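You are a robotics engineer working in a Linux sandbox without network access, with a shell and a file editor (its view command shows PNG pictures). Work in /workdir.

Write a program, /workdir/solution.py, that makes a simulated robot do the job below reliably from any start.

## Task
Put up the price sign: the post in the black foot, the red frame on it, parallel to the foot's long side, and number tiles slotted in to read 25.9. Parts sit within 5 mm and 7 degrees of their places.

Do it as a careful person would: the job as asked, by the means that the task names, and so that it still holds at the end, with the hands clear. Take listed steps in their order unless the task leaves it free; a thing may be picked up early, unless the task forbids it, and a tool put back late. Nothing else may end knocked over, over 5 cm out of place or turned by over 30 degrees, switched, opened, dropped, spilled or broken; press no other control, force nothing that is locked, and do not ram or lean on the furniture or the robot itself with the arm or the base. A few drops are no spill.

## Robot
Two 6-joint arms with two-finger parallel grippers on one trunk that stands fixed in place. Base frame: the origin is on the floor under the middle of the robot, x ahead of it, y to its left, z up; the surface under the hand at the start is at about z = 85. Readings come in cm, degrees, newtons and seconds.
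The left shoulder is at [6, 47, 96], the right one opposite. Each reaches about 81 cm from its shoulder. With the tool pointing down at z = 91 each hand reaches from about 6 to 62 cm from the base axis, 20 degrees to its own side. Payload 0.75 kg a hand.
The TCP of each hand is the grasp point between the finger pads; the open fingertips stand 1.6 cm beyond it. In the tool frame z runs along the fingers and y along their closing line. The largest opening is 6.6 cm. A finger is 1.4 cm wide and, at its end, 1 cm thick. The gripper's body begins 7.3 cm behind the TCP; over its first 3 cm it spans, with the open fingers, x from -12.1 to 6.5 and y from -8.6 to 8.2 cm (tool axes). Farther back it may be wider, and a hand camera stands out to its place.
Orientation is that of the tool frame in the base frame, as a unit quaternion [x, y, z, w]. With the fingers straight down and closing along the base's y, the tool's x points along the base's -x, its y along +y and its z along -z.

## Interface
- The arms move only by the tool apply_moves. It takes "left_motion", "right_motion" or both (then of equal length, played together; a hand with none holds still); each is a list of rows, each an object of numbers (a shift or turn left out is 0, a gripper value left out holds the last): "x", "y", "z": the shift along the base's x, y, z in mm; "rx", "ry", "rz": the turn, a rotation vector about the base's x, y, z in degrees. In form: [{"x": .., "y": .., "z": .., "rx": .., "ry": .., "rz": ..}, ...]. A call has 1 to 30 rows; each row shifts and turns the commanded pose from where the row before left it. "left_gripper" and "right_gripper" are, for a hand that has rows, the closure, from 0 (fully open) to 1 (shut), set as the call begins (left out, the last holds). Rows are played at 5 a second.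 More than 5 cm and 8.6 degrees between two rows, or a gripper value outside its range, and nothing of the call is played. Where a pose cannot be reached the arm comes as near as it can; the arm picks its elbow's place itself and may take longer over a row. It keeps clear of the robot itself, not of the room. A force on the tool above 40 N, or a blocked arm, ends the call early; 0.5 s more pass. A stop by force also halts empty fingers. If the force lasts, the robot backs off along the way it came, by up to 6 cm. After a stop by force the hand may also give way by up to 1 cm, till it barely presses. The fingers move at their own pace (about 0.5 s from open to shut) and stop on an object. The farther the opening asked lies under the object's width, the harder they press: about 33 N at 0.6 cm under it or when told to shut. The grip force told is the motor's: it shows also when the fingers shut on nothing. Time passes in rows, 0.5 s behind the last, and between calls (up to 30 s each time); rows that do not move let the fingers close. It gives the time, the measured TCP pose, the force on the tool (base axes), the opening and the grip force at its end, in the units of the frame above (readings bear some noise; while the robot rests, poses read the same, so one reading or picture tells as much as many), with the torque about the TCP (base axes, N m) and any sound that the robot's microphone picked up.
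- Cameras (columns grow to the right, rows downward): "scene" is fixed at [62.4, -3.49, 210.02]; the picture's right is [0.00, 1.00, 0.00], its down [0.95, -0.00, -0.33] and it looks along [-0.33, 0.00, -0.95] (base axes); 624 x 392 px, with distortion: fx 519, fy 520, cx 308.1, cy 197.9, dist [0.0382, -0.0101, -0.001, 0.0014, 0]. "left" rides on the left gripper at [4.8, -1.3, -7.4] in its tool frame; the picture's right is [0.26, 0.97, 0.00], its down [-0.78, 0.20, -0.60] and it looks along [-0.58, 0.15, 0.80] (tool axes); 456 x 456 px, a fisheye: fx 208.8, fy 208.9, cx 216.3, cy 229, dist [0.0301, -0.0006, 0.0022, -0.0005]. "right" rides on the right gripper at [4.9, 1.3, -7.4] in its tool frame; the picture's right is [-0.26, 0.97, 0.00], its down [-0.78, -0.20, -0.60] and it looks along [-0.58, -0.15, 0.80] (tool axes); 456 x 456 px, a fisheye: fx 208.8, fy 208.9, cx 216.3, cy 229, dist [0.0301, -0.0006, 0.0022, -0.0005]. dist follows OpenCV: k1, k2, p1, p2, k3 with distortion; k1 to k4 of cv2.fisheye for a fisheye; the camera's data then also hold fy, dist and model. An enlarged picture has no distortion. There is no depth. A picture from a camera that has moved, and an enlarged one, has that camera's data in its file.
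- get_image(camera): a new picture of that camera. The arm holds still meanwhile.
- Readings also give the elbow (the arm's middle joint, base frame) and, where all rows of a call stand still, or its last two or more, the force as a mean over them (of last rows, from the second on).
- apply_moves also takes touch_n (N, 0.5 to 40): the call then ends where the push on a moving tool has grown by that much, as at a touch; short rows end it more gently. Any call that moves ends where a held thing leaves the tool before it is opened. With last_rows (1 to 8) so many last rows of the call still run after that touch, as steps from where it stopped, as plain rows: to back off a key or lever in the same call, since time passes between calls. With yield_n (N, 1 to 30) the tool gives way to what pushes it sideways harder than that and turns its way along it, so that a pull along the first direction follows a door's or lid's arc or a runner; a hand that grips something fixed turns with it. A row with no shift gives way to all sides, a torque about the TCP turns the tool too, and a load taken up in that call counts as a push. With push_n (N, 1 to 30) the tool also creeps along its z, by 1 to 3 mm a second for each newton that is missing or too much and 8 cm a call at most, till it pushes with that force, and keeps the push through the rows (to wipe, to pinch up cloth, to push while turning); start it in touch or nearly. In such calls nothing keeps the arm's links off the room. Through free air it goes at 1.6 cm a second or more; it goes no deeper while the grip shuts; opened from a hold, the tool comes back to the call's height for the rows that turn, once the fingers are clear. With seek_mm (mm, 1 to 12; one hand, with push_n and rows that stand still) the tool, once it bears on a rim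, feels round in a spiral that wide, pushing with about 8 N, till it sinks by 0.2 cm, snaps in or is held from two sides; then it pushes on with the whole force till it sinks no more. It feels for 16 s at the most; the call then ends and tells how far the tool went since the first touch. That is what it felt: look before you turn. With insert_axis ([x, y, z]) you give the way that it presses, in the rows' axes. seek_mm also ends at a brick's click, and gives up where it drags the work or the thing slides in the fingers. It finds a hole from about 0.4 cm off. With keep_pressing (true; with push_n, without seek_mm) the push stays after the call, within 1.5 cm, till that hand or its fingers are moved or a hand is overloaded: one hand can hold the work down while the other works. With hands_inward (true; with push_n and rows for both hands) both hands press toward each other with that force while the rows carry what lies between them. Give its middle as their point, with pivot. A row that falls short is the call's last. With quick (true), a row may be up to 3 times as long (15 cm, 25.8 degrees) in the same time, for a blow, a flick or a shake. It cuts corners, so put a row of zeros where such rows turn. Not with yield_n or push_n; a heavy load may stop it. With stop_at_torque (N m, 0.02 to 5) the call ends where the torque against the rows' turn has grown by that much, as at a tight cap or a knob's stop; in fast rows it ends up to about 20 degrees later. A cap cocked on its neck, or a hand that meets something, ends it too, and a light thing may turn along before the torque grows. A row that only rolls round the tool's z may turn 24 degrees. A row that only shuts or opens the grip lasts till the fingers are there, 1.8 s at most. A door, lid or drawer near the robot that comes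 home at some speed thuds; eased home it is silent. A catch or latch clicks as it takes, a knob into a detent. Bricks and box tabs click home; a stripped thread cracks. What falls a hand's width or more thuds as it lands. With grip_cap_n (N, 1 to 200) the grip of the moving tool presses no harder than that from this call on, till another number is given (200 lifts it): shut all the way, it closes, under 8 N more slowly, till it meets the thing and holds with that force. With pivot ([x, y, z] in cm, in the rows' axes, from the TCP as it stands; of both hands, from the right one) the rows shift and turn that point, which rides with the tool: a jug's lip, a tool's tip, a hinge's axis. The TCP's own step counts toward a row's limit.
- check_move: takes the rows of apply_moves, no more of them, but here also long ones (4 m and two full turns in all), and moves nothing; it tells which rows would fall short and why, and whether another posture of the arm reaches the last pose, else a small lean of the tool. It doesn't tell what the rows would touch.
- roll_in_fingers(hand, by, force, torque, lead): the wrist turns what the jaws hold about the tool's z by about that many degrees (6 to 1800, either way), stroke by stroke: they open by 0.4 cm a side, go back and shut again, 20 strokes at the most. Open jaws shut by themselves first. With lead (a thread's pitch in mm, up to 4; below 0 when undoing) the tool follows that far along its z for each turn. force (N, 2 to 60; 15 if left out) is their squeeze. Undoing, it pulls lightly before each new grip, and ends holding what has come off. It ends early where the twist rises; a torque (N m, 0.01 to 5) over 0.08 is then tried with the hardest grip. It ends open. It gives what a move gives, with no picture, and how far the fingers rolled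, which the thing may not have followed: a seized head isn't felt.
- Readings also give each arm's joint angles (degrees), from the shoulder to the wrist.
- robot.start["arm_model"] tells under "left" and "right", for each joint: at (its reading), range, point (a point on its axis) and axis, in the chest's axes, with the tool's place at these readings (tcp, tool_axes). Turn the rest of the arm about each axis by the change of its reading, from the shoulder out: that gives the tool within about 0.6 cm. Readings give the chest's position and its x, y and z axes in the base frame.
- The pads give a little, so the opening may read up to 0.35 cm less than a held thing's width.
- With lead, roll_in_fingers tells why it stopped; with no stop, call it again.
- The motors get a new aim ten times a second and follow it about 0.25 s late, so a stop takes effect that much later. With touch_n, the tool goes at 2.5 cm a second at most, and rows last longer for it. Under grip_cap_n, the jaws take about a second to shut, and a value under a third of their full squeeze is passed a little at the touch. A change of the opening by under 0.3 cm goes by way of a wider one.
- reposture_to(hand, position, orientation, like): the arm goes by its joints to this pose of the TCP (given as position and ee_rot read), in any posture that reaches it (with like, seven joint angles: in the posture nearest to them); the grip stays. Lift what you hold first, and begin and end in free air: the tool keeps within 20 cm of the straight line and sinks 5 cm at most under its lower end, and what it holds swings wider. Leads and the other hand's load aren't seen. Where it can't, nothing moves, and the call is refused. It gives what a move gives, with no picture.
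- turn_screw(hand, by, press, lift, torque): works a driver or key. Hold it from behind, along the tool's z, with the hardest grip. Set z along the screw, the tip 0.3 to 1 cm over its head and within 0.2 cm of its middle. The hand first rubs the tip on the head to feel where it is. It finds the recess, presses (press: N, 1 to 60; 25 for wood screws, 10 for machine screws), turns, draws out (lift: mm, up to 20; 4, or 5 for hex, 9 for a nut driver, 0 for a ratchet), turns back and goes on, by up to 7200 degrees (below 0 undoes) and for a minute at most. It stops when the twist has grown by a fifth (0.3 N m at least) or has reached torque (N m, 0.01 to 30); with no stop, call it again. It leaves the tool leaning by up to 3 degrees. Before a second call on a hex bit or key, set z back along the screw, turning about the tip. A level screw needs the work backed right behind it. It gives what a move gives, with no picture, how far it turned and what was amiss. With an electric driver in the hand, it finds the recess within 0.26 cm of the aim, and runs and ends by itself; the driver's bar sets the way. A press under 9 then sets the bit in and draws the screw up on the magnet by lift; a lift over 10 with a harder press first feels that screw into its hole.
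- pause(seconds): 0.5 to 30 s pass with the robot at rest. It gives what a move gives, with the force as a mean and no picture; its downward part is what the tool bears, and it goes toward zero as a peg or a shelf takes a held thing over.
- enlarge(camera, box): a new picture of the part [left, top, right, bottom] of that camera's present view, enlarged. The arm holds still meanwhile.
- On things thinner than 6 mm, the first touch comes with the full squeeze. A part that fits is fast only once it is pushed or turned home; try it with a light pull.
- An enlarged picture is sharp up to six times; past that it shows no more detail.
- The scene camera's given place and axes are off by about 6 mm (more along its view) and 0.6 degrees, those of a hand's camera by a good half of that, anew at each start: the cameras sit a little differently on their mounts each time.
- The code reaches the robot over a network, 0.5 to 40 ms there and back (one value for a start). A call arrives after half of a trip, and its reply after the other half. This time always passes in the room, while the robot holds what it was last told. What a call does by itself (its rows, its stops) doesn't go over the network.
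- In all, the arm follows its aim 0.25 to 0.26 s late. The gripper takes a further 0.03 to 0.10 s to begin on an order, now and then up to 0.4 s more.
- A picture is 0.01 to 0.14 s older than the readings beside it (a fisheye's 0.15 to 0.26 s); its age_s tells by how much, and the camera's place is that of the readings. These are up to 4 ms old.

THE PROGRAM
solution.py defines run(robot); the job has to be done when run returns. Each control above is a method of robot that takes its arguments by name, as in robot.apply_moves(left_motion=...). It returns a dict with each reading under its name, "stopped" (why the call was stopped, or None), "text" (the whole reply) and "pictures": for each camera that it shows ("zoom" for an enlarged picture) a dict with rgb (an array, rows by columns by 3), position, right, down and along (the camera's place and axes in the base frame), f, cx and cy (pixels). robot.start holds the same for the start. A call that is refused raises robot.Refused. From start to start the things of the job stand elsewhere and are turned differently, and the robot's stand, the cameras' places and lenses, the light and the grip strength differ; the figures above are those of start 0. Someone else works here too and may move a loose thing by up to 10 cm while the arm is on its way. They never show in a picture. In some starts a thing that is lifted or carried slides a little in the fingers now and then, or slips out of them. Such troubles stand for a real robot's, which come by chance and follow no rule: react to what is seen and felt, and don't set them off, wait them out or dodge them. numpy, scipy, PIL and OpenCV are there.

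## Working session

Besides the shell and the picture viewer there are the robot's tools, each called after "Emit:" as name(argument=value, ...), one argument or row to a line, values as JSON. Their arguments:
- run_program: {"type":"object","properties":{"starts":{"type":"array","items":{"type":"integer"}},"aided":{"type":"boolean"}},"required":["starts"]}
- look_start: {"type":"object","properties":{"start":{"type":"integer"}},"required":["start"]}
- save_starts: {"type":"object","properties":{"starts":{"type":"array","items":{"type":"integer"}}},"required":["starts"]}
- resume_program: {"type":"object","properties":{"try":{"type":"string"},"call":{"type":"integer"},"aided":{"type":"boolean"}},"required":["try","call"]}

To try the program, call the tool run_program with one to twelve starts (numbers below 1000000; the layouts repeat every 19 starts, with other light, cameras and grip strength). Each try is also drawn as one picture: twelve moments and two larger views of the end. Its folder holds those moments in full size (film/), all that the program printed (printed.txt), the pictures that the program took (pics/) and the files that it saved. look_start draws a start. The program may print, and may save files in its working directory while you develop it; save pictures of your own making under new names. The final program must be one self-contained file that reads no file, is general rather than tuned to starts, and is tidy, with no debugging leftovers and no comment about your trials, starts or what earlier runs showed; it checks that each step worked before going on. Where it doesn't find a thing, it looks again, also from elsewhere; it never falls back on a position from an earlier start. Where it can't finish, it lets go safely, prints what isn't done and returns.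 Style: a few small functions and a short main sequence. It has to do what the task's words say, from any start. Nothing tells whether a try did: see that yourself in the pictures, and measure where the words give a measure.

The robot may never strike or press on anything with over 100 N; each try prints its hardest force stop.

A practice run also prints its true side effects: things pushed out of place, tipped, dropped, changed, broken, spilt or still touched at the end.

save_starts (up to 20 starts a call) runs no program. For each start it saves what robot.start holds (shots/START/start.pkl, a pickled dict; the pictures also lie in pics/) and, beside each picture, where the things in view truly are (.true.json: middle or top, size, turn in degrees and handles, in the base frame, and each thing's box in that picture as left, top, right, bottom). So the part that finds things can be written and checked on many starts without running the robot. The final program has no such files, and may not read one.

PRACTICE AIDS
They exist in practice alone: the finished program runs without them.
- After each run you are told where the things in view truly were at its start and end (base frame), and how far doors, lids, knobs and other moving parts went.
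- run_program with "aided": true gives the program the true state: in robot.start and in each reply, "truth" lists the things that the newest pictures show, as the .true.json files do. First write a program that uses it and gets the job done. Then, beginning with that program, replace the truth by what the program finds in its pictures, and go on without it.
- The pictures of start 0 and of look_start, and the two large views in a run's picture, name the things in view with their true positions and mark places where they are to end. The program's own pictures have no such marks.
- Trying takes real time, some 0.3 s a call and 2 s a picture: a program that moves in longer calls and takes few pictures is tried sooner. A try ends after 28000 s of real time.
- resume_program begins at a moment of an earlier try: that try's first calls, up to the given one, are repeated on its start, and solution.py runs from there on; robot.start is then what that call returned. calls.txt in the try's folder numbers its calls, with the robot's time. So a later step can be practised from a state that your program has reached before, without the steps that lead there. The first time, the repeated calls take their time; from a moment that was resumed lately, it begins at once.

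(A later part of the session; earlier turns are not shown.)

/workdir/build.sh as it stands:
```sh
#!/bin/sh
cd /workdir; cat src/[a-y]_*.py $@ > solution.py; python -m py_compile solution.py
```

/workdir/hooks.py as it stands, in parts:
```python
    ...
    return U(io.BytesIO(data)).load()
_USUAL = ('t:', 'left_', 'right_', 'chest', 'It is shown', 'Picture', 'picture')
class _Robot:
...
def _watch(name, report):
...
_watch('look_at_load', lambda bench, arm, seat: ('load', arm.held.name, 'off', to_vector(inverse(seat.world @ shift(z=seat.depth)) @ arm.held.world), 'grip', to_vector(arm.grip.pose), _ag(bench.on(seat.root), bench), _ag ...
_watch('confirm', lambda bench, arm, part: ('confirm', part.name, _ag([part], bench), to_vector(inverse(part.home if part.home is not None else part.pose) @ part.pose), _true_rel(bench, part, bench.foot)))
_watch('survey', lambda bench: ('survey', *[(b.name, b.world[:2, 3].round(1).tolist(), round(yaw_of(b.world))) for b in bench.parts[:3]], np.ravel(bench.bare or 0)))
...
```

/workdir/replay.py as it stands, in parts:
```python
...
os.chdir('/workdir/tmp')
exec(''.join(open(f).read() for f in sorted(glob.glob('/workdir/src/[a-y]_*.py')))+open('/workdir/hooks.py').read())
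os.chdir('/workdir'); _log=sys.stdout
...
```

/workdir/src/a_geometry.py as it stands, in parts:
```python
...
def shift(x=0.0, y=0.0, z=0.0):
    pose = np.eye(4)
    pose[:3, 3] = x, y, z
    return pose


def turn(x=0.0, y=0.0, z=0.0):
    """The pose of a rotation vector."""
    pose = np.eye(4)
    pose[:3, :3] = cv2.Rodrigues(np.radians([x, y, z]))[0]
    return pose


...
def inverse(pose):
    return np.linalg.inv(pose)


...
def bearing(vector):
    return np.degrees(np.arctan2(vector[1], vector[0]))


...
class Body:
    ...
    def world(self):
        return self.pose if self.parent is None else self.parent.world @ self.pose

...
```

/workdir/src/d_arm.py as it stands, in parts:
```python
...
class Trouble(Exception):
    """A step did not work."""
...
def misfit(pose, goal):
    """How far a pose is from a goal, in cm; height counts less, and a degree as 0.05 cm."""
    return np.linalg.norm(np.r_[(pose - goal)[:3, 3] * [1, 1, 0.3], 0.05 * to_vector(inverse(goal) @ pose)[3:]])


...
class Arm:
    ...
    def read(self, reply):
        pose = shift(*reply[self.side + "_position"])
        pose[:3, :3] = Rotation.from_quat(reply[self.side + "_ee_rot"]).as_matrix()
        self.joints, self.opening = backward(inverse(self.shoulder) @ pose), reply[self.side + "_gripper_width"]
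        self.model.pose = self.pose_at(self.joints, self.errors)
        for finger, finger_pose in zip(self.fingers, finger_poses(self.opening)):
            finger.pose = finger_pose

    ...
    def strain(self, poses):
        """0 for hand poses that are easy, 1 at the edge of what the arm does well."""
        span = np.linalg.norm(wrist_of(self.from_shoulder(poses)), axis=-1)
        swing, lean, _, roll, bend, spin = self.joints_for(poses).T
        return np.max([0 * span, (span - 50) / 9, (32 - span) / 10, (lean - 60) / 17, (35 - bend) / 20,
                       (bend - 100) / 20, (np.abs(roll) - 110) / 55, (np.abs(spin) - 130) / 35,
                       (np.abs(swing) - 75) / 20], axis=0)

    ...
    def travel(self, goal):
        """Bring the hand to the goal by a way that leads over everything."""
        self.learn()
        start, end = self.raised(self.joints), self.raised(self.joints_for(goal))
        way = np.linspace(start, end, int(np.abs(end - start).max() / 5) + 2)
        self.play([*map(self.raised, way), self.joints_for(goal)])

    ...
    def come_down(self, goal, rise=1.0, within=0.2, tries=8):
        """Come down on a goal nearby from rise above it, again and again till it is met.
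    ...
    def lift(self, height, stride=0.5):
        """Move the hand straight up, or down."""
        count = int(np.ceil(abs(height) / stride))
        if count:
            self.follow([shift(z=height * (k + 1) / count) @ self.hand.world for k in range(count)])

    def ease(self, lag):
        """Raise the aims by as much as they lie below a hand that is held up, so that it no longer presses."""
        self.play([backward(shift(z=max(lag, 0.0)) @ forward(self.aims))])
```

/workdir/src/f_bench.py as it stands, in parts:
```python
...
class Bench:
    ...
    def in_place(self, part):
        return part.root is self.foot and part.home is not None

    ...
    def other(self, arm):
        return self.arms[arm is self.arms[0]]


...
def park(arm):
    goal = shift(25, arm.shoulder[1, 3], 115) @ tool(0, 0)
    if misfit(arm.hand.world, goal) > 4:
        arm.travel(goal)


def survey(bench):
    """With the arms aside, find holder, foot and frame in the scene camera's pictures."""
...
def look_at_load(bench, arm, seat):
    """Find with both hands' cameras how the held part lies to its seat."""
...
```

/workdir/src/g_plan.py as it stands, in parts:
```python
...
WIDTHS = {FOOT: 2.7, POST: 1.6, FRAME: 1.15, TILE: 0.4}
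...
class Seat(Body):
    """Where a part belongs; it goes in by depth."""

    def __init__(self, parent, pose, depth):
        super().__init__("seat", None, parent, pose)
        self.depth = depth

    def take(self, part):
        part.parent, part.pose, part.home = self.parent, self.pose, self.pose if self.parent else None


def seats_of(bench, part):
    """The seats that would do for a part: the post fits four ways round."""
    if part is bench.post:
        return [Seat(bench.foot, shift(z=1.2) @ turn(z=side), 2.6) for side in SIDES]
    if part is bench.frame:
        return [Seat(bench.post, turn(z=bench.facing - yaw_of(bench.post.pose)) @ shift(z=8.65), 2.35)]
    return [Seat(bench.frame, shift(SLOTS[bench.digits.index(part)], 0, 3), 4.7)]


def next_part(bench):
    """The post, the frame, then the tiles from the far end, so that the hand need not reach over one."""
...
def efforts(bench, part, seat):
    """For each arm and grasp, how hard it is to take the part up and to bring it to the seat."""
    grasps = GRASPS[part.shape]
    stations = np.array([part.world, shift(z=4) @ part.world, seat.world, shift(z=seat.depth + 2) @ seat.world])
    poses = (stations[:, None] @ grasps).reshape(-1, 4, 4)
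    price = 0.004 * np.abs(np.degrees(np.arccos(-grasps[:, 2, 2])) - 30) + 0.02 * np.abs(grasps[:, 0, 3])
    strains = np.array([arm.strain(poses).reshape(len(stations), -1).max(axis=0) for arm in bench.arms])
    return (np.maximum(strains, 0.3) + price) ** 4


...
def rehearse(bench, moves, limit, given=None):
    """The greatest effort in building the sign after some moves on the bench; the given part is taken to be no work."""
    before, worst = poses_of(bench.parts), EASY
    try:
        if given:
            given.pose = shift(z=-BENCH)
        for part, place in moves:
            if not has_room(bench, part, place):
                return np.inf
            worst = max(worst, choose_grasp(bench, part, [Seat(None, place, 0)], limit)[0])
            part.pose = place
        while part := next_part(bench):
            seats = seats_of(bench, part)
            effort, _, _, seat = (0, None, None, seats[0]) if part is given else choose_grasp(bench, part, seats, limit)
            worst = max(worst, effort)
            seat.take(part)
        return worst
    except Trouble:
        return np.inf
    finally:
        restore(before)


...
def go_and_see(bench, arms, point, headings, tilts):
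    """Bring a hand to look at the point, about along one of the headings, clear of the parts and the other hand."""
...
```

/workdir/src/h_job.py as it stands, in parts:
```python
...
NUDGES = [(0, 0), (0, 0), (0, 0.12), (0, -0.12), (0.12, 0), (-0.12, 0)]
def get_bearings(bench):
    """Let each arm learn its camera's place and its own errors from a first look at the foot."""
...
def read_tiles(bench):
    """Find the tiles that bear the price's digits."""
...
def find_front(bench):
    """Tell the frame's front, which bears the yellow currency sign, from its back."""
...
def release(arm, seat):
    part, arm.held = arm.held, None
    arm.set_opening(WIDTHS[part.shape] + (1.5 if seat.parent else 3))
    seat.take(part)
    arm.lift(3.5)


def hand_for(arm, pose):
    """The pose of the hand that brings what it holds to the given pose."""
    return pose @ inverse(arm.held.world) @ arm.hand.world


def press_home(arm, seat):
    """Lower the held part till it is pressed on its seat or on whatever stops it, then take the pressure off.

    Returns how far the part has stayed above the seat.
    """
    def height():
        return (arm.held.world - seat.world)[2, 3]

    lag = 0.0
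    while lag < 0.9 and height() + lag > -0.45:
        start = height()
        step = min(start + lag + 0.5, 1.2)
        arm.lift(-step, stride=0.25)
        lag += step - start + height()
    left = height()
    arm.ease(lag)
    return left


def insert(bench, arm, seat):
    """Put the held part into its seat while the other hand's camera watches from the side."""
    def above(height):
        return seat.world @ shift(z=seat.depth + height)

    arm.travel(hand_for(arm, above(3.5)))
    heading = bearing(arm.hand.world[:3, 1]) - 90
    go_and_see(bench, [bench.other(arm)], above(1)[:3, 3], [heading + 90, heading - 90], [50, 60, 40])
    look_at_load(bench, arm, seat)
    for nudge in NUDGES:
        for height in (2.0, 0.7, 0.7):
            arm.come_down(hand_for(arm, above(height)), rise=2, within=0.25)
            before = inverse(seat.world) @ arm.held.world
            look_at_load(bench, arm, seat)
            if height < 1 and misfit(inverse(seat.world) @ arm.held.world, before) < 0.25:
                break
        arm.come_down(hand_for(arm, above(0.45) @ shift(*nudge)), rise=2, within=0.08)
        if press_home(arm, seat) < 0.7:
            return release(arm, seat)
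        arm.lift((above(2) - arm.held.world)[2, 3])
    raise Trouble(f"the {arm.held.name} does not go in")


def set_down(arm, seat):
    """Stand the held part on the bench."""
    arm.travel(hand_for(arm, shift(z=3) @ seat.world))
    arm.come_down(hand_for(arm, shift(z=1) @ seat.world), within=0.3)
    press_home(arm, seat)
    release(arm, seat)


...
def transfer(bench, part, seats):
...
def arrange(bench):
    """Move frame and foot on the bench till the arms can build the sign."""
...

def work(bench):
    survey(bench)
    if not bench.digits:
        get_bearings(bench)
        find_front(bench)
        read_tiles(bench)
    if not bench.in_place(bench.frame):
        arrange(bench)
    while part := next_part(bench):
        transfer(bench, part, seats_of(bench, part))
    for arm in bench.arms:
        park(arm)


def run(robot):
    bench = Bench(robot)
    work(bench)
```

```bash
cd /workdir; cut -c1-200 runs/025_start14/log.txt; tail -1 runs/025_start2/log.txt
```

```text
[1 4s] TEXT None ["left joints allow a turn about the tool's z of: [170.0, -170.0]"]
[2 8s] TEXT None ["right joints allow a turn about the tool's z of: [170.0, -170.0]"]
[6 8s] s001 survey ('foot', [49.6, 9.9], 154) ('frame', [38.2, 11.5], 86) ('holder', [45.3, -14.9], -105) [ 34.00 -60.00  61.20  40.40]
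[7 13s] TEXT None ["left joints allow a turn about the tool's z of: [170.0, -170.0]"]
[8 18s] TEXT None ["left joints allow a turn about the tool's z of: [170.0, -170.0]"]
[8 18s]   see left aside 0 tilt 30 dist 16 strain 0.00
[10 18s] s002 mount left [ 4.99 -1.09 -7.70] ['0.95', '0.99', '0.98']
[13 20s] s003 look left foot [-0.54 -0.44  0.02 -0.87 -2.51  3.01] 100/93
[15 27s] TEXT None ["right joints allow a turn about the tool's z of: [170.0, -170.0]"]
[16 33s] TEXT None ["right joints allow a turn about the tool's z of: [170.0, -170.0]"]
[16 33s]   see right aside 0 tilt 30 dist 21 strain 0.78
[18 33s] s004 mount right [ 4.88  1.26 -8.05] ['0.97', '1.00', '0.98']
[21 34s] s005 look right foot [-1.13 -0.39 -0.29 -1.63  1.93  0.54] 98/92
[24 47s]   see left aside 0 tilt 35 dist 17 strain 0.00
[27 48s] s006 look left frame [-0.06  0.14  0.06  0.49  0.13 -0.09] 67/70
[30 53s] s007 look left frame [-0.26 -0.07 -0.09 -0.16  0.62 -0.10] 96/100
[33 64s]   see right aside 0 tilt 35 dist 16 strain 0.00
[36 65s] s008 look right holder [ 0.67 -0.63  0.50 -1.33  1.71 -0.26] 85/89
[37 73s] PLAN 180 [('frame', [0.0, 12.0], 0), ('foot', [-10.0, -6.0], -85)] 23s
[37 73s] GRASP frame left x -1.1 heading -180 tilt 30 strain 0.00
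[42 104s] s009 look left frame [ 0.00 -0.02  0.05 -0.17  1.54 -0.06] 80/100
[46 110s] s010 look left frame [ 0.09 -0.08  0.05 -0.17  0.95  0.24] 74/99
[48 117s]   held 1.07 [-0.08  0.00 -0.05  0.00  0.15  0.00]
[55 135s]   press (-0.05 0.12 1.15|2) (-0.11 -0.00 0.09|4) (-0.30 -0.18 -0.00|13) (-0.63 -0.51 -0.05|24)
[62 144s] s011 survey ('foot', [49.6, 9.9], 154) ('frame', [38.3, 23.6], 88) ('holder', [45.3, -14.9], -105) [ 34.00 -60.00  61.20  40.40]
[62 144s] GRASP foot left x 0.0 heading -180 tilt 30 strain 0.00
[67 154s] s012 look left foot [ 0.09 -0.10  0.31 -0.05 -1.01  0.25] 95/96
[71 160s] s013 look left foot [-0.02 -0.01 -0.04  0.34  0.57 -0.12] 75/100
[73 166s]   held 2.78 [ 0.03  0.00 -0.01  0.00  0.32  0.00]
[84 188s] s014 survey ('foot', [39.2, 3.7], 69) ('frame', [38.4, 23.6], 88) ('holder', [45.3, -14.9], -105) [ 34.00 -60.00  61.20  40.40]
[84 188s] PLAN 180 [] 0s
[84 188s] GRASP post right x 0.0 heading -180 tilt 35 strain 0.10
[89 199s] s015 look right holder [ 0.49 -0.32 -0.23  0.52 -0.35 -0.03] 81/94
[93 205s] s016 look right holder [ 0.61 -0.22 -0.35  0.66 -1.14  0.07] 95/97
[97 217s]   held 1.51 [ 0.04  0.00 -0.12  0.00  0.12  0.00]
[101 230s]   see left aside 0 tilt 50 dist 21 strain 0.36
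[106 231s] s017 load post off [ 0.64 -0.09  3.77 -1.38  0.20  0.07] grip [ 0.03 -0.00 -0.17  0.25 -0.41  0.21] 79/90/86/77 90/91/99/88 true-est [-0.07 -0.02 -0.17] yaw 1 tilts 2 0
[113 240s] s018 load post off [-0.01  0.06  1.88  0.04 -0.02  0.13] grip [ 0.03 -0.00 -0.17  0.19 -0.53  0.26] 86/79/88/74 96/91/97/92 true-est [-0.11  0.02 -0.18] yaw 1 tilts 0 0
[120 250s] s019 load post off [0.07 0.10 0.94 0.18 0.02 0.03] grip [ 0.02 -0.01 -0.15  0.10 -0.46  0.30] 91/76/80/76 84/87/98/85 true-est [-0.11  0.01 -0.14] yaw -0 tilts 0 0
[136 297s]   down right calls 16 [-0.05  0.06  0.01] 0.08
[141 307s]   press (-0.01 -0.08 3.06|3) (-0.02 0.02 1.95|3) (-0.00 0.00 0.81|4) (-0.11 0.00 0.11|7) (-0.73 0.04 0.04|14)
[146 312s] s020 look left foot [-0.02  0.04 -0.09  0.21 -0.11  0.22] 92/93
[146 312s] s021 confirm post 88/96 [0.00 0.00 0.00 0.00 0.00 0.00] true-est [0.00 0.00 0.00] yaw 0 tilts 0 0
[146 312s] GRASP frame left x -1.1 heading 0 tilt 40 strain 0.32
[152 327s] s022 look left frame [ 0.11 -0.39  0.09 -1.70 -0.27 -1.01] 98/100
[156 334s] s023 look left frame [ 0.12 -0.27  0.06 -1.52 -0.42 -1.06] 96/89
[158 340s]   held 1.08 [-0.03  0.00 -0.00  0.00 -0.41  0.00]
[163 360s]   see right aside 30 tilt 50 dist 21 strain 0.71
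[168 362s] s024 load frame off [ 0.11 -0.27  2.57 -2.08  0.41 -0.26] grip [-0.02 -0.01 -0.02 -0.23 -0.58 -0.00] 94/65/100/90 94/79/99/78 true-est [-0.01  0.07 -0.02] yaw 0 tilts 2 0
[175 371s] s025 load frame off [ 0.16 -0.06  1.79  0.14 -0.01 -0.03] grip [-0.01 -0.01 -0.00 -0.22 -0.50 -0.10] 89/100/100/96 96/80/99/82 true-est [-0.10  0.20 -0.14] yaw 0 tilts 1 0
[182 381s] s026 load frame off [-0.07  0.05  0.82 -0.30 -0.10 -0.06] grip [-0.02 -0.01 -0.02 -0.25 -0.66 -0.07] 97/100/92/100 92/80/99/80 true-est [ 0.01  0.11 -0.27] yaw 0 tilts 1 0
[188 397s]   press (-0.02 -0.02 2.79|2) (-0.07 -0.10 1.54|1) (-0.10 -0.10 0.54|2) (0.08 -0.08 0.20|5)
[193 402s] s027 look right foot [ 0.24 -0.31 -0.13 -0.45 -0.21  0.21] 94/90
[193 402s] s028 confirm frame 92/97 [ 0.00  0.00  0.00  1.28  0.40 -0.06] true-est [-0.06 -0.06 -0.10] yaw 0 tilts 0 0
[193 402s] GRASP tile right x 0.6 heading -180 tilt 50 strain 0.00
[200 420s] s029 look right holder [ 0.31 -0.01  0.03  0.81 -0.09 -0.07] 78/92
[204 426s] s030 look right holder [ 0.31 -0.05  0.04  0.66 -0.19 -0.02] 86/81
[206 433s]   held 0.32 [-0.19  0.00  0.04  0.00 -0.48  0.00]
[210 446s]   see left aside 10 tilt 60 dist 16 strain 0.00
[215 447s] s031 load tile off [ 0.42 -0.05  3.62 -0.31 -0.42  0.95] grip [-0.17  0.01 -0.21 -0.48 -0.20  0.12] 93/85/34/74 85/97/100/97 true-est [ 0.06  0.02 -0.16] yaw 0 tilts 0 0
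[222 456s] s032 load tile off [ 0.09  0.12  1.44 -0.20 -0.19  0.21] grip [-0.11  0.01 -0.13 -0.59 -0.63 -0.06] 87/86/91/65 82/92/100/93 true-est [ 0.07  0.07 -0.08] yaw 1 tilts 0 0
[229 465s] s033 load tile off [ 0.11 -0.07  0.77 -0.40  0.17  0.33] grip [-0.20 -0.01 -0.04 -0.78 -0.48 -0.15] 82/85/100/83 81/84/100/100 true-est [ 0.04 -0.01  0.00] yaw -0 tilts 0 0
[235 485s]   down right calls 6 [-0.05  0.06 -0.07] 0.08
[241 497s]   press (-0.00 -0.07 5.08|4) (-0.07 -0.05 3.90|3) (0.04 -0.03 2.59|3) (0.09 -0.15 1.56|2) (-0.03 -0.24 0.89|1) (-0.08 -0.16 0.08|5)
[246 502s] s034 look left foot [-0.02 -0.08  0.07  0.05 -0.29  0.05] 77/91
[246 502s] s035 confirm tile 71/98 [0.00 0.00 0.00 0.00 0.00 0.00] true-est [ 0.01 -0.08 -0.06] yaw -1 tilts 2 0
[246 502s] GRASP tile right x 0.6 heading -180 tilt 40 strain 0.00
[252 514s] s036 look right holder [ 0.09 -0.04  0.14  0.09  0.21 -0.19] 86/77
[258 528s] s037 look right holder [ 0.18 -0.07  0.12 -0.03 -0.33 -0.01] 92/99
[260 534s]   held 0.32 [ 0.05  0.00  0.00  0.00 -0.06  0.00]
[264 547s]   see left aside 1 tilt 50 dist 21 strain 0.43
[269 548s] s038 load tile off [ 0.60 -0.11  3.00 -0.70  0.23  2.09] grip [ 0.03 -0.00 -0.04 -0.48 -0.24  0.21] 86/94/98/85 89/83/100/92 true-est [-0.06 -0.04 -0.10] yaw -0 tilts 2 2
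[278 563s] s039 load tile off [-0.00  0.04  2.15 -0.02  0.13 -0.10] grip [-0.01 -0.00 -0.02 -0.44 -0.05  0.07] 85/91/99/75 88/74/100/96 true-est [-0.04 -0.07 -0.13] yaw 0 tilts 2 2
[285 573s] s040 load tile off [-0.01 -0.00  0.38  0.14 -0.30 -0.04] grip [ 0.10 -0.01  0.10 -0.54 -0.02  0.09] 84/88/89/71 93/74/75/93 true-est [-0.07 -0.01  0.04] yaw 0 tilts 2 2
[296 601s]   press (0.03 -0.02 5.15|4) (-0.13 -0.13 4.05|4) (-0.10 -0.08 2.68|4) (-0.08 -0.06 1.64|4) (-0.12 -0.16 0.52|2) (-0.15 -0.13 -0.09|5) (-0.32 -0.04 -0.13|9)
[301 606s] s041 look left foot [-0.00 -0.10 -0.09  0.11 -0.17  0.20] 80/90
[301 606s] s042 confirm tile 80/98 [0.00 0.00 0.00 0.00 0.00 0.00] true-est [ 0.05  0.06 -0.05] yaw 0 tilts 0 0
[301 606s] GRASP tile right x 0.6 heading -180 tilt 40 strain 0.00
[307 619s] s043 look right holder [ 0.18 -0.02  0.24  0.26 -0.12 -0.39] 75/76
[311 627s] s044 look right holder [ 0.20 -0.05  0.17  0.07 -0.07 -0.11] 79/81
[313 634s]   held 0.28 [-0.18  0.00  0.01  0.00 -0.04  0.00]
[317 647s]   see left aside 10 tilt 60 dist 16 strain 0.35
[322 648s] s045 load tile off [ 0.75  0.11  3.69 -1.88  0.46  0.67] grip [-0.18  0.00 -0.16 -0.34  0.21  0.45] 82/97/94/90 70/97/100/97 true-est [ 0.01 -0.15 -0.13] yaw 0 tilts 2 0
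[329 658s] s046 load tile off [ 0.04  0.05  2.23  0.14 -0.00 -0.19] grip [-0.17 -0.00 -0.17 -0.41  0.09  0.42] 86/98/94/86 87/91/100/97 true-est [ 0.05  0.01 -0.07] yaw 0 tilts 1 0
[336 668s] s047 load tile off [ 0.06 -0.04  0.65 -0.26 -0.09 -0.05] grip [-0.17 -0.01 -0.16 -0.56  0.11  0.48] 82/96/95/83 90/79/100/97 true-est [ 0.02 -0.02 -0.07] yaw 0 tilts 1 0
[345 691s]   press (-0.05 -0.02 5.13|2) (-0.02 0.03 3.98|3) (0.09 -0.19 2.83|-0) (0.07 -0.12 2.03|2) (0.17 -0.14 0.86|3) (0.00 -0.19 -0.07|4) (-0.15 -0.12 -0.17|12)
[350 696s] s048 look left foot [ 0.03 -0.05  0.02 -0.01 -0.25  0.20] 77/86
[350 696s] s049 confirm tile 63/99 [0.00 0.00 0.00 0.00 0.00 0.00] true-est [0.04 0.08 0.00] yaw 1 tilts 0 0
[352 708s] END cpu 125
[280 531s] END cpu 91
```

```bash
cd /workdir && python - <<'E'
p='src/h_job.py'; s=open(p).read()
i=s.index('def press_home('); j=s.index('def set_down(')
s=s[:i]+'''def press_home(arm, seat):
    """Lower the held part till something stops it, then take the pressure off; tell how far above the seat it is."""
    height, lag = (arm.held.world - seat.world)[2, 3], 0.0
    while height > -0.6 and lag < 1.8:
        step, start = np.clip(height + 0.1, 0.4, 1.2), height
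        arm.lift(-step, stride=0.25)
        height = (arm.held.world - seat.world)[2, 3]
        lag += step - (start - height)
        if start - height < 0.15 and (lag > 0.8 or height < 0.3):
            break
    arm.ease(lag)
    return height


def line_up(bench, arm, seat):
    """Bring the held part close over its seat, till a look bears out where it is thought to be."""
    for _ in range(3):
        arm.come_down(hand_for(arm, seat.above(1.2)), rise=2, within=0.25)
        expected = inverse(seat.world) @ arm.held.world
        look_at_load(bench, arm, seat)
        if misfit(inverse(seat.world) @ arm.held.world, expected) < 3 * seat.slack:
            break


def insert(bench, arm, seat):
    """Put the held part into its seat while the other hand's camera watches from the side."""
    arm.travel(hand_for(arm, seat.above(3.5)))
    heading = bearing(arm.hand.world[:3, 1]) - 90
    go_and_see(bench, [bench.other(arm)], seat.above(1)[:3, 3], [heading + 90, heading - 90], [50, 60, 40])
    look_at_load(bench, arm, seat)
    for nudge in NUDGES:
        line_up(bench, arm, seat)
        arm.come_down(hand_for(arm, seat.above(0.45) @ shift(*nudge)), rise=2, within=seat.slack)
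        if press_home(arm, seat) < 0.7:
            return release(arm, seat)
        arm.lift((seat.above(2) - arm.held.world)[2, 3])
    raise Trouble(f"the {arm.held.name} does not go in")


'''+s[j:]
i=s.index('def work(')
s=s[:i]+'''def work(bench):
    survey(bench)
    for arm in bench.arms:
        if arm.held:
            seat = min(seats_of(bench, arm.held), key=lambda seat: arm.strain(hand_for(arm, seat.world)))
            insert(bench, arm, seat)
    if not bench.digits:
        get_bearings(bench)
        find_front(bench)
        read_tiles(bench)
    if not bench.in_place(bench.frame):
        arrange(bench)
    while part := next_part(bench):
        transfer(bench, part, seats_of(bench, part))
    for arm in bench.arms:
        park(arm)


def run(robot):
    bench = Bench(robot)
    for _ in range(3):
        try:
            return work(bench)
        except Trouble as trouble:
            print(trouble)
            if any(arm.held and arm.opening < WIDTHS[arm.held.shape] - 0.25 for arm in bench.arms):
                survey(bench)
                return
'''
open(p,'w').write(s)
p='src/g_plan.py'; s=open(p).read()
s=s.replace('''    """Where a part belongs; it goes in by depth."""

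    def __init__(self, parent, pose, depth):
        super().__init__("seat", None, parent, pose)
        self.depth = depth
''','''    """Where a part belongs; it goes in by depth if it is lined up within slack."""

    def __init__(self, parent, pose, depth=0.0, slack=0.3):
        super().__init__("seat", None, parent, pose)
        self.depth, self.slack = depth, slack

    def above(self, height):
        return self.world @ shift(z=self.depth + height)
''')
s=s.replace("turn(z=side), 2.6)","turn(z=side), 2.6, 0.2)").replace("shift(z=8.65), 2.35)","shift(z=8.65), 2.35, 0.1)").replace(", 0, 3), 4.7)",", 0, 3), 4.7, 0.1)")
s=s.replace("Seat(None, place, 0)","Seat(None, place)").replace("shift(z=seat.depth + 2) @ seat.world","seat.above(2)")
open(p,'w').write(s)
p='hooks.py'; s=open(p).read()
s=s.replace("_USUAL = ('t:',","_USUAL = ('left joints allow', 'right joints allow', 't:',")
s=s.replace("_watch('confirm'","0 and _watch('confirm'")
open(p,'w').write(s)
E
sed -i 's/Seat(None, place, 0)/Seat(None, place)/' src/h_job.py; ./build.sh hooks.py
```

```text
(no output)
```

Emit:
run_program(
  starts=[3,5,6,7,8,9],
  aided=true,
)

```text
start 3: the program ran to its end; ended at 470 s after 248 calls; force stops 0; side effects: none; picture: runs/026_start3/film.png
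truly, at the start (base frame, cm): sign foot middle [35.0, -7.7, 86.9], turned -164.0 degrees; sign post middle [43.8, -26.6, 91.1], turned -101.0 degrees; price frame middle [39.9, 7.6, 88.8], turned 28.0 degrees; number two tile middle [37.5, -43.7, 88.9], turned -101.0 degrees; number five tile middle [45.4, -32.7, 88.9], turned -101.0 degrees; number nine tile middle [43.0, -44.8, 88.9], turned -101.0 degrees; number eight tile middle [40.0, -31.6, 88.9], turned -101.0 degrees; number one tile middle [38.7, -37.6, 88.9], turned -101.0 degrees; number four tile middle [44.2, -38.7, 88.9], turned -101.0 degrees; tile holder middle [41.9, -36.2, 86.2], turned -101.0 degrees; power switch middle [52.7, 10.5, 90.0], turned to 10.0 degrees (shut -10.0, open 10.0); clear key middle [57.5, 8.0, 89.9], slid to -0.0 (shut 0.0, open 0.3); print key middle [57.5, 13.0, 89.9], slid to -0.0 (shut 0.0, open 0.3); right-foot cream plush mule middle [67.0, -27.6, 88.8], turned -87.0 degrees; left-foot cream plush mule middle [67.0, -39.9, 88.7], turned -93.0 degrees; price station middle [66.5, 1.5, 95.7], turned -90.0 degrees
truly, at the end (base frame, cm): sign foot middle [35.0, -7.7, 86.9], turned -164.0 degrees; sign post middle [35.0, -7.6, 91.7], turned 16.0 degrees; price frame middle [35.0, -7.7, 98.6], turned 16.0 degrees; number two tile middle [31.8, -8.6, 101.1], turned 16.0 degrees; number five tile middle [36.1, -7.4, 101.1], turned 16.0 degrees; number nine tile middle [40.9, -6.0, 101.1], turned 16.0 degrees; number one tile middle [38.7, -37.6, 88.9], turned -101.0 degrees; number four tile middle [44.2, -38.7, 88.9], turned -101.0 degrees; number eight tile middle [39.9, -31.6, 88.9], turned -101.0 degrees; tile holder middle [41.8, -36.2, 86.2], turned -101.0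 degrees
truly, parts that move: power switch turns from -10 (shut) to 10 (open) degrees: 10 at the start, 10 to 10 on the way, 10 at the end; clear key slides from 0 (shut) to 3 (open) mm: -0 at the start, -0 to -0 on the way, -0 at the end; print key slides from 0 (shut) to 3 (open) mm: -0 at the start, -0 to -0 on the way, -0 at the end; left bench drawer slides from 0 (shut) to 380 (open) mm: 0 at the start, 0 to 0 on the way, 0 at the end; printer lid turns from 0 (shut) to 105 (open) degrees: -0 at the start, -0 to -0 on the way, -0 at the end

start 5: the program ran to its end; ended at 493 s after 250 calls; force stops 0; side effects: none; picture: runs/026_start5/film.png
truly, at the start (base frame, cm): sign foot middle [31.7, -2.5, 86.9], turned 173.0 degrees; sign post middle [38.5, -19.3, 91.1], turned -86.0 degrees; price frame middle [43.1, 3.1, 88.8], turned -91.0 degrees; number two tile middle [37.1, -37.5, 88.9], turned -86.0 degrees; number five tile middle [41.7, -24.7, 88.9], turned -86.0 degrees; number nine tile middle [42.6, -37.0, 88.9], turned -86.0 degrees; number eight tile middle [36.1, -25.1, 88.9], turned -86.0 degrees; number one tile middle [36.6, -31.3, 88.9], turned -86.0 degrees; power switch middle [52.7, 15.5, 90.0], turned to 10.0 degrees (shut -10.0, open 10.0); number four tile middle [42.2, -30.9, 88.9], turned -86.0 degrees; tile holder middle [39.2, -29.1, 86.2], turned -86.0 degrees; clear key middle [57.5, 13.0, 89.9], slid to -0.0 (shut 0.0, open 0.3); print key middle [57.5, 18.0, 89.9], slid to -0.0 (shut 0.0, open 0.3); price station middle [66.5, 6.5, 95.7], turned -90.0 degrees
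truly, at the end (base frame, cm): sign foot middle [31.7, -2.5, 86.9], turned 173.0 degrees; sign post middle [31.7, -2.5, 91.7], turned -7.0 degrees; price frame middle [31.7, -2.5, 98.6], turned 173.0 degrees; number two tile middle [34.9, -2.9, 101.1], turned 173.0 degrees; number five tile middle [30.6, -2.4, 101.1], turned 173.0 degrees; number nine tile middle [25.5, -1.7, 101.1], turned 173.0 degrees; number one tile middle [36.5, -31.3, 88.9], turned -85.0 degrees; number four tile middle [42.1, -30.8, 88.9], turned -85.0 degrees; number eight tile middle [36.0, -25.1, 88.9], turned -85.0 degrees; tile holder middle [39.1, -29.1, 86.2], turned -85.0 degrees
truly, parts that move: power switch turns from -10 (shut) to 10 (open) degrees: 10 at the start, 10 to 10 on the way, 10 at the end; clear key slides from 0 (shut) to 3 (open) mm: -0 at the start, -0 to -0 on the way, -0 at the end; print key slides from 0 (shut) to 3 (open) mm: -0 at the start, -0 to -0 on the way, -0 at the end; left bench drawer slides from 0 (shut) to 380 (open) mm: 0 at the start, 0 to 0 on the way, 0 at the end; printer lid turns from 0 (shut) to 105 (open) degrees: -0 at the start, -0 to -0 on the way, -0 at the end

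start 6: the program ran to its end; ended at 542 s after 278 calls; force stops 0; side effects: none; picture: runs/026_start6/film.png
truly, at the start (base frame, cm): sign foot middle [38.5, 7.9, 86.9], turned 69.0 degrees; sign post middle [33.9, -8.9, 91.1], turned -57.0 degrees; price frame middle [36.8, 26.4, 88.8], turned 149.0 degrees; number two tile middle [41.4, -25.4, 88.9], turned -57.0 degrees; number five tile middle [39.3, -12.0, 88.9], turned -57.0 degrees; number nine tile middle [46.1, -22.3, 88.9], turned -57.0 degrees; number eight tile middle [34.6, -15.1, 88.9], turned -57.0 degrees; number one tile middle [38.0, -20.3, 88.9], turned -57.0 degrees; number four tile middle [42.7, -17.2, 88.9], turned -57.0 degrees; tile holder middle [39.3, -17.0, 86.2], turned -57.0 degrees; power switch middle [52.7, 30.5, 90.0], turned to 10.0 degrees (shut -10.0, open 10.0); clear key middle [57.5, 28.0, 89.9], slid to -0.0 (shut 0.0, open 0.3); print key middle [57.5, 33.0, 89.9], slid to -0.0 (shut 0.0, open 0.3); left bench drawer middle [42.2, -11.2, 69.1], slid to 0.0 (shut 0.0, open 38.0); right-foot cream plush mule middle [67.0, -7.6, 88.8], turned -87.0 degrees
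truly, at the end (base frame, cm): sign foot middle [34.7, 5.6, 86.9], turned 82.0 degrees; sign post middle [34.7, 5.6, 91.7], turned -8.0 degrees; price frame middle [34.7, 5.6, 98.6], turned -98.0 degrees; number two tile middle [35.2, 8.8, 101.1], turned -98.0 degrees; number five tile middle [34.5, 4.5, 101.1], turned -98.0 degrees; number nine tile middle [33.8, -0.6, 101.1], turned -98.0 degrees; number one tile middle [37.8, -20.4, 88.9], turned -56.0 degrees; power switch middle [52.7, 30.5, 90.0], turned to 10.0 degrees (shut -10.0, open 10.0); number eight tile middle [34.4, -15.2, 88.9], turned -57.0 degrees; print key middle [57.5, 33.0, 89.9], slid to -0.0 (shut 0.0, open 0.3); number four tile middle [42.5, -17.3, 88.9], turned -56.0 degrees; tile holder middle [39.1, -17.2, 86.2], turned -57.0 degrees
truly, parts that move: power switch turns from -10 (shut) to 10 (open) degrees: 10 at the start, 10 to 10 on the way, 10 at the end; clear key slides from 0 (shut) to 3 (open) mm: -0 at the start, -0 to -0 on the way, -0 at the end; print key slides from 0 (shut) to 3 (open) mm: -0 at the start, -0 to -0 on the way, -0 at the end; left bench drawer slides from 0 (shut) to 380 (open) mm: 0 at the start, 0 to 0 on the way, 0 at the end; printer lid turns from 0 (shut) to 105 (open) degrees: -0 at the start, -0 to -0 on the way, -0 at the end

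start 7: the program ran to its end; ended at 629 s after 296 calls; force stops 0; side effects: none; picture: runs/026_start7/film.png
truly, at the start (base frame, cm): sign foot middle [31.6, 3.8, 86.9], turned -27.0 degrees; sign post middle [39.9, -17.6, 91.1], turned -97.0 degrees; price frame middle [44.6, -1.8, 88.8], turned -102.0 degrees; number two tile middle [34.9, -35.1, 88.9], turned -97.0 degrees; number five tile middle [42.0, -23.5, 88.9], turned -97.0 degrees; number nine tile middle [40.5, -35.8, 88.9], turned -97.0 degrees; number eight tile middle [36.4, -22.8, 88.9], turned -97.0 degrees; number one tile middle [35.7, -29.0, 88.9], turned -97.0 degrees; number four tile middle [41.2, -29.6, 88.9], turned -97.0 degrees; tile holder middle [38.7, -27.3, 86.2], turned -97.0 degrees; power switch middle [52.7, 15.5, 90.0], turned to 10.0 degrees (shut -10.0, open 10.0); clear key middle [57.5, 13.0, 89.9], slid to -0.0 (shut 0.0, open 0.3); print key middle [57.5, 18.0, 89.9], slid to -0.0 (shut 0.0, open 0.3); right-foot cream plush mule middle [67.0, -22.6, 88.8], turned -87.0 degrees; left bench drawer middle [42.2, -26.2, 69.1], slid to 0.0 (shut 0.0, open 38.0); price station middle [66.5, 6.5, 95.7], turned -90.0 degrees
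truly, at the end (base frame, cm): sign foot middle [31.6, -0.3, 86.9], turned -2.0 degrees; sign post middle [31.6, -0.3, 91.7], turned -2.0 degrees; price frame middle [31.6, -0.3, 98.6], turned 177.0 degrees; number two tile middle [34.8, -0.5, 101.1], turned 177.0 degrees; number five tile middle [30.5, -0.2, 101.1], turned 177.0 degrees; number nine tile middle [25.3, 0.0, 101.1], turned 177.0 degrees; number one tile middle [35.6, -29.0, 88.9], turned -97.0 degrees; number four tile middle [41.2, -29.6, 88.9], turned -97.0 degrees; number eight tile middle [36.4, -22.8, 88.9], turned -97.0 degrees; tile holder middle [38.7, -27.3, 86.2], turned -97.0 degrees
truly, parts that move: power switch turns from -10 (shut) to 10 (open) degrees: 10 at the start, 10 to 10 on the way, 10 at the end; clear key slides from 0 (shut) to 3 (open) mm: -0 at the start, -0 to -0 on the way, -0 at the end; print key slides from 0 (shut) to 3 (open) mm: -0 at the start, -0 to -0 on the way, -0 at the end; left bench drawer slides from 0 (shut) to 380 (open) mm: 0 at the start, 0 to 0 on the way, 0 at the end; printer lid turns from 0 (shut) to 105 (open) degrees: -0 at the start, -0 to -0 on the way, -0 at the end

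start 8: the program ran to its end; ended at 692 s after 305 calls; force stops 0; side effects: none; picture: runs/026_start8/film.png
truly, at the start (base frame, cm): sign foot middle [45.5, 5.8, 86.9], turned 84.0 degrees; sign post middle [40.4, -9.1, 91.1], turned -87.0 degrees; price frame middle [49.4, 21.9, 88.8], turned 168.0 degrees; number two tile middle [38.4, -27.3, 88.9], turned -87.0 degrees; number five tile middle [43.4, -14.6, 88.9], turned -87.0 degrees; number nine tile middle [44.0, -27.0, 88.9], turned -87.0 degrees; number eight tile middle [37.8, -14.9, 88.9], turned -87.0 degrees; number one tile middle [38.1, -21.1, 88.9], turned -87.0 degrees; tile holder middle [40.8, -18.9, 86.2], turned -87.0 degrees; number four tile middle [43.7, -20.8, 88.9], turned -87.0 degrees; power switch middle [62.7, 30.5, 90.0], turned to 10.0 degrees (shut -10.0, open 10.0); clear key middle [67.5, 28.0, 89.9], slid to -0.0 (shut 0.0, open 0.3); print key middle [67.5, 33.0, 89.9], slid to -0.0 (shut 0.0, open 0.3); left bench drawer middle [52.2, -11.2, 69.1], slid to 0.0 (shut 0.0, open 38.0)
truly, at the end (base frame, cm): sign foot middle [42.0, 3.7, 86.9], turned 85.0 degrees; sign post middle [42.0, 3.7, 91.7], turned -5.0 degrees; price frame middle [41.9, 3.6, 98.6], turned -95.0 degrees; number two tile middle [42.2, 6.9, 101.1], turned -95.0 degrees; number five tile middle [41.8, 2.6, 101.1], turned -94.0 degrees; number nine tile middle [41.4, -2.6, 101.1], turned -95.0 degrees; number one tile middle [38.1, -21.1, 88.9], turned -87.0 degrees; number four tile middle [43.7, -20.8, 88.9], turned -87.0 degrees; number eight tile middle [37.8, -14.9, 88.9], turned -87.0 degrees; tile holder middle [40.8, -18.9, 86.2], turned -87.0 degrees
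truly, parts that move: power switch turns from -10 (shut) to 10 (open) degrees: 10 at the start, 10 to 10 on the way, 10 at the end; clear key slides from 0 (shut) to 3 (open) mm: -0 at the start, -0 to -0 on the way, -0 at the end; print key slides from 0 (shut) to 3 (open) mm: -0 at the start, -0 to -0 on the way, -0 at the end; left bench drawer slides from 0 (shut) to 380 (open) mm: 0 at the start, 0 to 0 on the way, 0 at the end; printer lid turns from 0 (shut) to 105 (open) degrees: -0 at the start, -0 to -0 on the way, -0 at the end; right bench drawer slides from 0 (shut) to 380 (open) mm: 0 at the start, 0 to 0 on the way, 0 at the end
the left arm stopped: it fell short
the left arm stopped: it fell short

start 9: the program ran to its end; ended at 520 s after 260 calls; force stops 0; side effects: none; picture: runs/026_start9/film.png
truly, at the start (base frame, cm): sign foot middle [31.6, 8.2, 86.9], turned -79.0 degrees; sign post middle [35.0, -10.7, 91.1], turned -68.0 degrees; price frame middle [44.5, 3.3, 88.8], turned -102.0 degrees; number two tile middle [39.3, -28.4, 88.9], turned -68.0 degrees; number five tile middle [39.8, -14.8, 88.9], turned -68.0 degrees; number nine tile middle [44.4, -26.3, 88.9], turned -68.0 degrees; number eight tile middle [34.6, -16.9, 88.9], turned -68.0 degrees; number one tile middle [36.9, -22.7, 88.9], turned -68.0 degrees; number four tile middle [42.1, -20.5, 88.9], turned -68.0 degrees; tile holder middle [38.7, -19.7, 86.2], turned -68.0 degrees; left bench drawer middle [42.2, -11.2, 69.1], slid to 0.0 (shut 0.0, open 38.0); left-foot cream plush mule middle [67.0, -19.9, 88.7], turned -93.0 degrees; right-foot cream plush mule middle [67.0, -7.6, 88.8], turned -87.0 degrees; power switch middle [52.7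, 30.5, 90.0], turned to 10.0 degrees (shut -10.0, open 10.0); clear key middle [57.5, 28.0, 89.9], slid to -0.0 (shut 0.0, open 0.3); print key middle [57.5, 33.0, 89.9], slid to -0.0 (shut 0.0, open 0.3)
truly, at the end (base frame, cm): sign foot middle [33.4, 0.6, 86.9], turned -78.0 degrees; sign post middle [33.4, 0.6, 91.7], turned 12.0 degrees; price frame middle [33.4, 0.6, 98.6], turned -78.0 degrees; number two tile middle [32.7, 3.7, 101.1], turned -78.0 degrees; number five tile middle [33.6, -0.5, 101.1], turned -78.0 degrees; number nine tile middle [34.7, -5.6, 101.1], turned -78.0 degrees; number one tile middle [36.8, -22.7, 88.9], turned -68.0 degrees; power switch middle [52.7, 30.5, 90.0], turned to 10.0 degrees (shut -10.0, open 10.0); number four tile middle [42.0, -20.6, 88.9], turned -68.0 degrees; number eight tile middle [34.5, -17.0, 88.9], turned -68.0 degrees; tile holder middle [38.6, -19.8, 86.2], turned -68.0 degrees; print key middle [57.5, 33.0, 89.9], slid to -0.0 (shut 0.0, open 0.3)
truly, parts that move: left bench drawer slides from 0 (shut) to 380 (open) mm: 0 at the start, 0 to 0 on the way, 0 at the end; power switch turns from -10 (shut) to 10 (open) degrees: 10 at the start, 10 to 10 on the way, 10 at the end; clear key slides from 0 (shut) to 3 (open) mm: -0 at the start, -0 to -0 on the way, -0 at the end; print key slides from 0 (shut) to 3 (open) mm: -0 at the start, -0 to -0 on the way, -0 at the end; printer lid turns from 0 (shut) to 105 (open) degrees: -0 at the start, -0 to -0 on the way, -0 at the end
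the foot is not where it was
```

```bash
cd /workdir; cat > summ.py <<'E'
import sys,glob,re
for d in sorted(sum((glob.glob(f'/workdir/runs/{a}*') for a in sys.argv[1:]),[])):
    try: L=open(d+'/log.txt').read().split('\n')
    except FileNotFoundError: continue
    print(d.split('/')[-1], 'presses',sum('press' in l for l in L),'loads',sum(' load ' in l for l in L), L[-2])
    for l in L:
        low=[min(map(int,m.split('/'))) for m in re.findall(r' (\d+(?:/\d+)+)',l)]
        m=re.search(r'true-est \[(.*?)\]',l); err=max(abs(float(v)) for v in m.group(1).split()[:2]) if m else 0
        g=re.search(r'grip \[(.*?)\]',l); g=[abs(float(v)) for v in g.group(1).split()] if g else [0]*6
        if any(k in l for k in('TROUBLE','TEXT')) or ('PLAN' in l and '[]' not in l) or (low and min(low)<40) or err>0.2 or max(g[:3])>0.4 or max(g[3:])>2.5: print('   ',l[:210])
E
python summ.py 026
```

```text
026_start3 presses 5 loads 10 [248 470s] END cpu 76
    [106 189s] s017 load frame off [ 0.02 -0.08  0.93  0.02 -0.56  1.27] grip [ 0.37 -0.02  0.21  0.06  0.65  0.33] 85/100/92/90 95/78/83/81 true-est [ 0.20  0.34 -0.18] yaw -1 tilts 1 0
    [140 256s] s021 load tile off [-0.03  0.20  2.32 -2.44  1.95 -0.25] grip [ 0.54  0.01  0.26 -0.13  0.06  0.18] 64/76/79/61 72/89/99/88 true-est [ 0.01  0.04 -0.25] yaw 0 tilts 3 0
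    [147 269s] s022 load tile off [-0.07 -0.07  1.61  0.15 -0.21 -0.17] grip [ 0.58  0.01  0.22 -0.01  0.64  0.41] 62/91/83/76 75/91/43/86 true-est [ 0.10 -0.00 -0.20] yaw 0 tilts 1 0
026_start5 presses 5 loads 10 [250 493s] END cpu 69
    [54 98s] s010 load post off [-0.26 -0.46  2.63 -0.46  1.99 -0.19] grip [-0.00 -0.01 -0.01 -0.12 -0.52  0.24] 75/100/31/100 95/94/83/97 true-est [-0.00 -0.10 -0.23] yaw 0 tilts 2 0
    [95 174s] s015 load frame off [-0.15  0.39  2.65  1.42 -0.16  0.39] grip [ 0.02  0.01 -0.07  0.44 -0.09 -0.13] 91/85/82/100 57/86/95/95 true-est [-0.05  0.21 -0.09] yaw -0 tilts 2 0
026_start6 presses 5 loads 11 [278 542s] END cpu 85
    [34 65s] PLAN 180 [('foot', [-4.0, -2.0], 13)] 8s
    [117 230s] s018 load frame off [-0.10  0.28  2.20 -0.24  2.10  0.02] grip [ 0.06  0.03 -0.17  0.45 -0.91 -0.07] 90/62/88/55 96/75/97/88 true-est [-0.27 -0.16  0.15] yaw -0 tilts 2 0
026_start7 presses 5 loads 10 [296 629s] END cpu 94
    [34 68s] PLAN 0 [('foot', [0.0, -4.0], 26)] 8s
    [44 92s] s009 look left foot [-0.18  0.10  0.17 -0.09 -0.24  0.42] 39/100
    [122 250s] s018 load frame off [ 1.00  0.08  1.97  1.50 -7.15 -0.33] grip [ 0.03 -0.01  0.20  0.82  6.52  0.40] 91/64/96/41 47/75/99/80 true-est [ 0.02 -0.13 -0.19] yaw 0 tilts 8 0
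    [131 268s] s019 load frame off [-0.04  0.10  1.08 -0.08 -0.63 -0.12] grip [0.03 0.02 0.24 0.30 6.77 0.18] 95/65/97/100 84/73/100/83 true-est [ 0.02  0.01 -0.23] yaw 0 tilts 1 0
    [188 396s] s024 load tile off [ 0.01 -0.04  1.10 -0.20  0.01  0.66] grip [-0.06 -0.01  0.15 -0.76  0.11 -0.23] 87/70/39/85 72/98/100/100 true-est [ 0.01  0.01 -0.04] yaw 0 tilts 0 0
    [225 474s] s028 load tile off [-0.31 -0.10  2.83 -0.20  2.85  0.18] grip [ 0.21  0.00  0.66 -0.29 -2.65  0.27] 93/91/91/76 94/80/88/85 true-est [-0.05  0.04 -0.10] yaw -0 tilts 1 2
    [232 483s] s029 load tile off [ 0.02 -0.08  1.38  0.32  0.02  0.35] grip [ 0.20  0.01  0.66 -0.08 -2.71 -0.29] 91/84/89/75 84/69/98/80 true-est [-0.05 -0.03 -0.06] yaw -0 tilts 2 2
026_start8 presses 5 loads 10 [305 692s] END cpu 141
    [34 69s] PLAN 180 [('foot', [-4.0, -2.0], 0)] 30s
    [103 254s] TEXT None ['left hand out of reach, approached as far as the arm can: row 23 (row 23: joint 5 at its end (1 is at the shoulder); short by 1.7 cm and 3.0 degrees)']
    [107 263s] TROUBLE the left arm stopped: it fell short
    [116 285s] TEXT None ['left hand out of reach, approached as far as the arm can: row 6 (row 6: joint 5 at its end (1 is at the shoulder); short by 2.7 cm and 5.0 degrees)']
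    [132 324s] TEXT None ['left hand out of reach, approached as far as the arm can: row 28 (row 28: the arm is stretched; short by 0.6 cm and 2.0 degrees)']
    [133 326s] TROUBLE the left arm stopped: it fell short
026_start9 presses 5 loads 10 [260 520s] END cpu 90
    [34 64s] PLAN 180 [('foot', [0.0, 0.0], -26)] 1s
    [42 80s] TROUBLE the foot is not where it was
```

```bash
cd /workdir && awk -F'[][ ]' '$2>=95 && $2<=160' runs/026_start8/log.txt | cut -c1-190; ls runs/026_start8/r*.pkl
```

```text
[99 233s] s015 look left foot [ 0.00 -0.24  0.09 -1.25 -0.61  0.05] 92/84
[99 233s] GRASP frame left x 3.7 heading 0 tilt 30 strain 0.93
[103 254s] TEXT None ['left hand out of reach, approached as far as the arm can: row 23 (row 23: joint 5 at its end (1 is at the shoulder); short by 1.7 cm and 3.0 degrees)']
[106 255s] s016 look left frame [-0.18 -0.07  0.08 -0.01  0.40 -0.06] 57/67
[107 263s] TROUBLE the left arm stopped: it fell short
[113 272s] s017 survey ('foot', [41.5, 3.0], 85) ('frame', [49.0, 21.2], 168) ('holder', [40.4, -19.7], -87) [ 32.80 -31.74  60.00  39.20]
[113 272s] PLAN 180 [] 0s
[113 272s] GRASP frame left x 3.7 heading 0 tilt 30 strain 0.94
[116 285s] TEXT None ['left hand out of reach, approached as far as the arm can: row 6 (row 6: joint 5 at its end (1 is at the shoulder); short by 2.7 cm and 5.0 degrees)']
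[119 286s] s018 look left frame [ 0.08 -0.04 -0.27  0.05 -0.11 -0.01] 48/79
[124 298s] s019 look left frame [ 0.15 -0.06 -0.31 -0.04 -0.50  0.05] 81/100
[129 314s]   down left calls 5 [ 0.07 -0.05 -0.00] 0.08
[130 316s]   held 1.07 [-0.09  0.00  0.00  0.00  0.06  0.00]
[132 324s] TEXT None ['left hand out of reach, approached as far as the arm can: row 28 (row 28: the arm is stretched; short by 0.6 cm and 2.0 degrees)']
[133 326s] TROUBLE the left arm stopped: it fell short
[137 332s] s020 survey ('foot', [41.5, 3.0], 85) ('frame', [18.1, 47.2], -1) ('holder', [40.4, -19.7], -87) [ 32.80 -31.74  60.00  39.20]
[140 348s]   see right aside 11 tilt 60 dist 21 strain 0.70
[145 349s] s021 load frame off [-0.34 -0.57  3.46  0.21  0.99  0.23] grip [-0.05  0.02  0.09  0.15  0.08 -0.21] 87/100/91/100 62/98/92/86 true-est [ 0.07 -0.01 -0.21] yaw 2 tilts 1 0
[153 362s] s022 load frame off [-0.10  0.11  0.92 -0.18 -0.08  0.05] grip [-0.03  0.02  0.06  0.09 -0.01 -0.18] 96/100/84/100 78/96/92/79 true-est [ 0.07  0.01 -0.27] yaw 1 tilts 0 0
runs/026_start8/r034.pkl
runs/026_start8/r056.pkl
runs/026_start8/r099.pkl
runs/026_start8/r113.pkl
runs/026_start8/r164.pkl
runs/026_start8/r210.pkl
runs/026_start8/r254.pkl
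```

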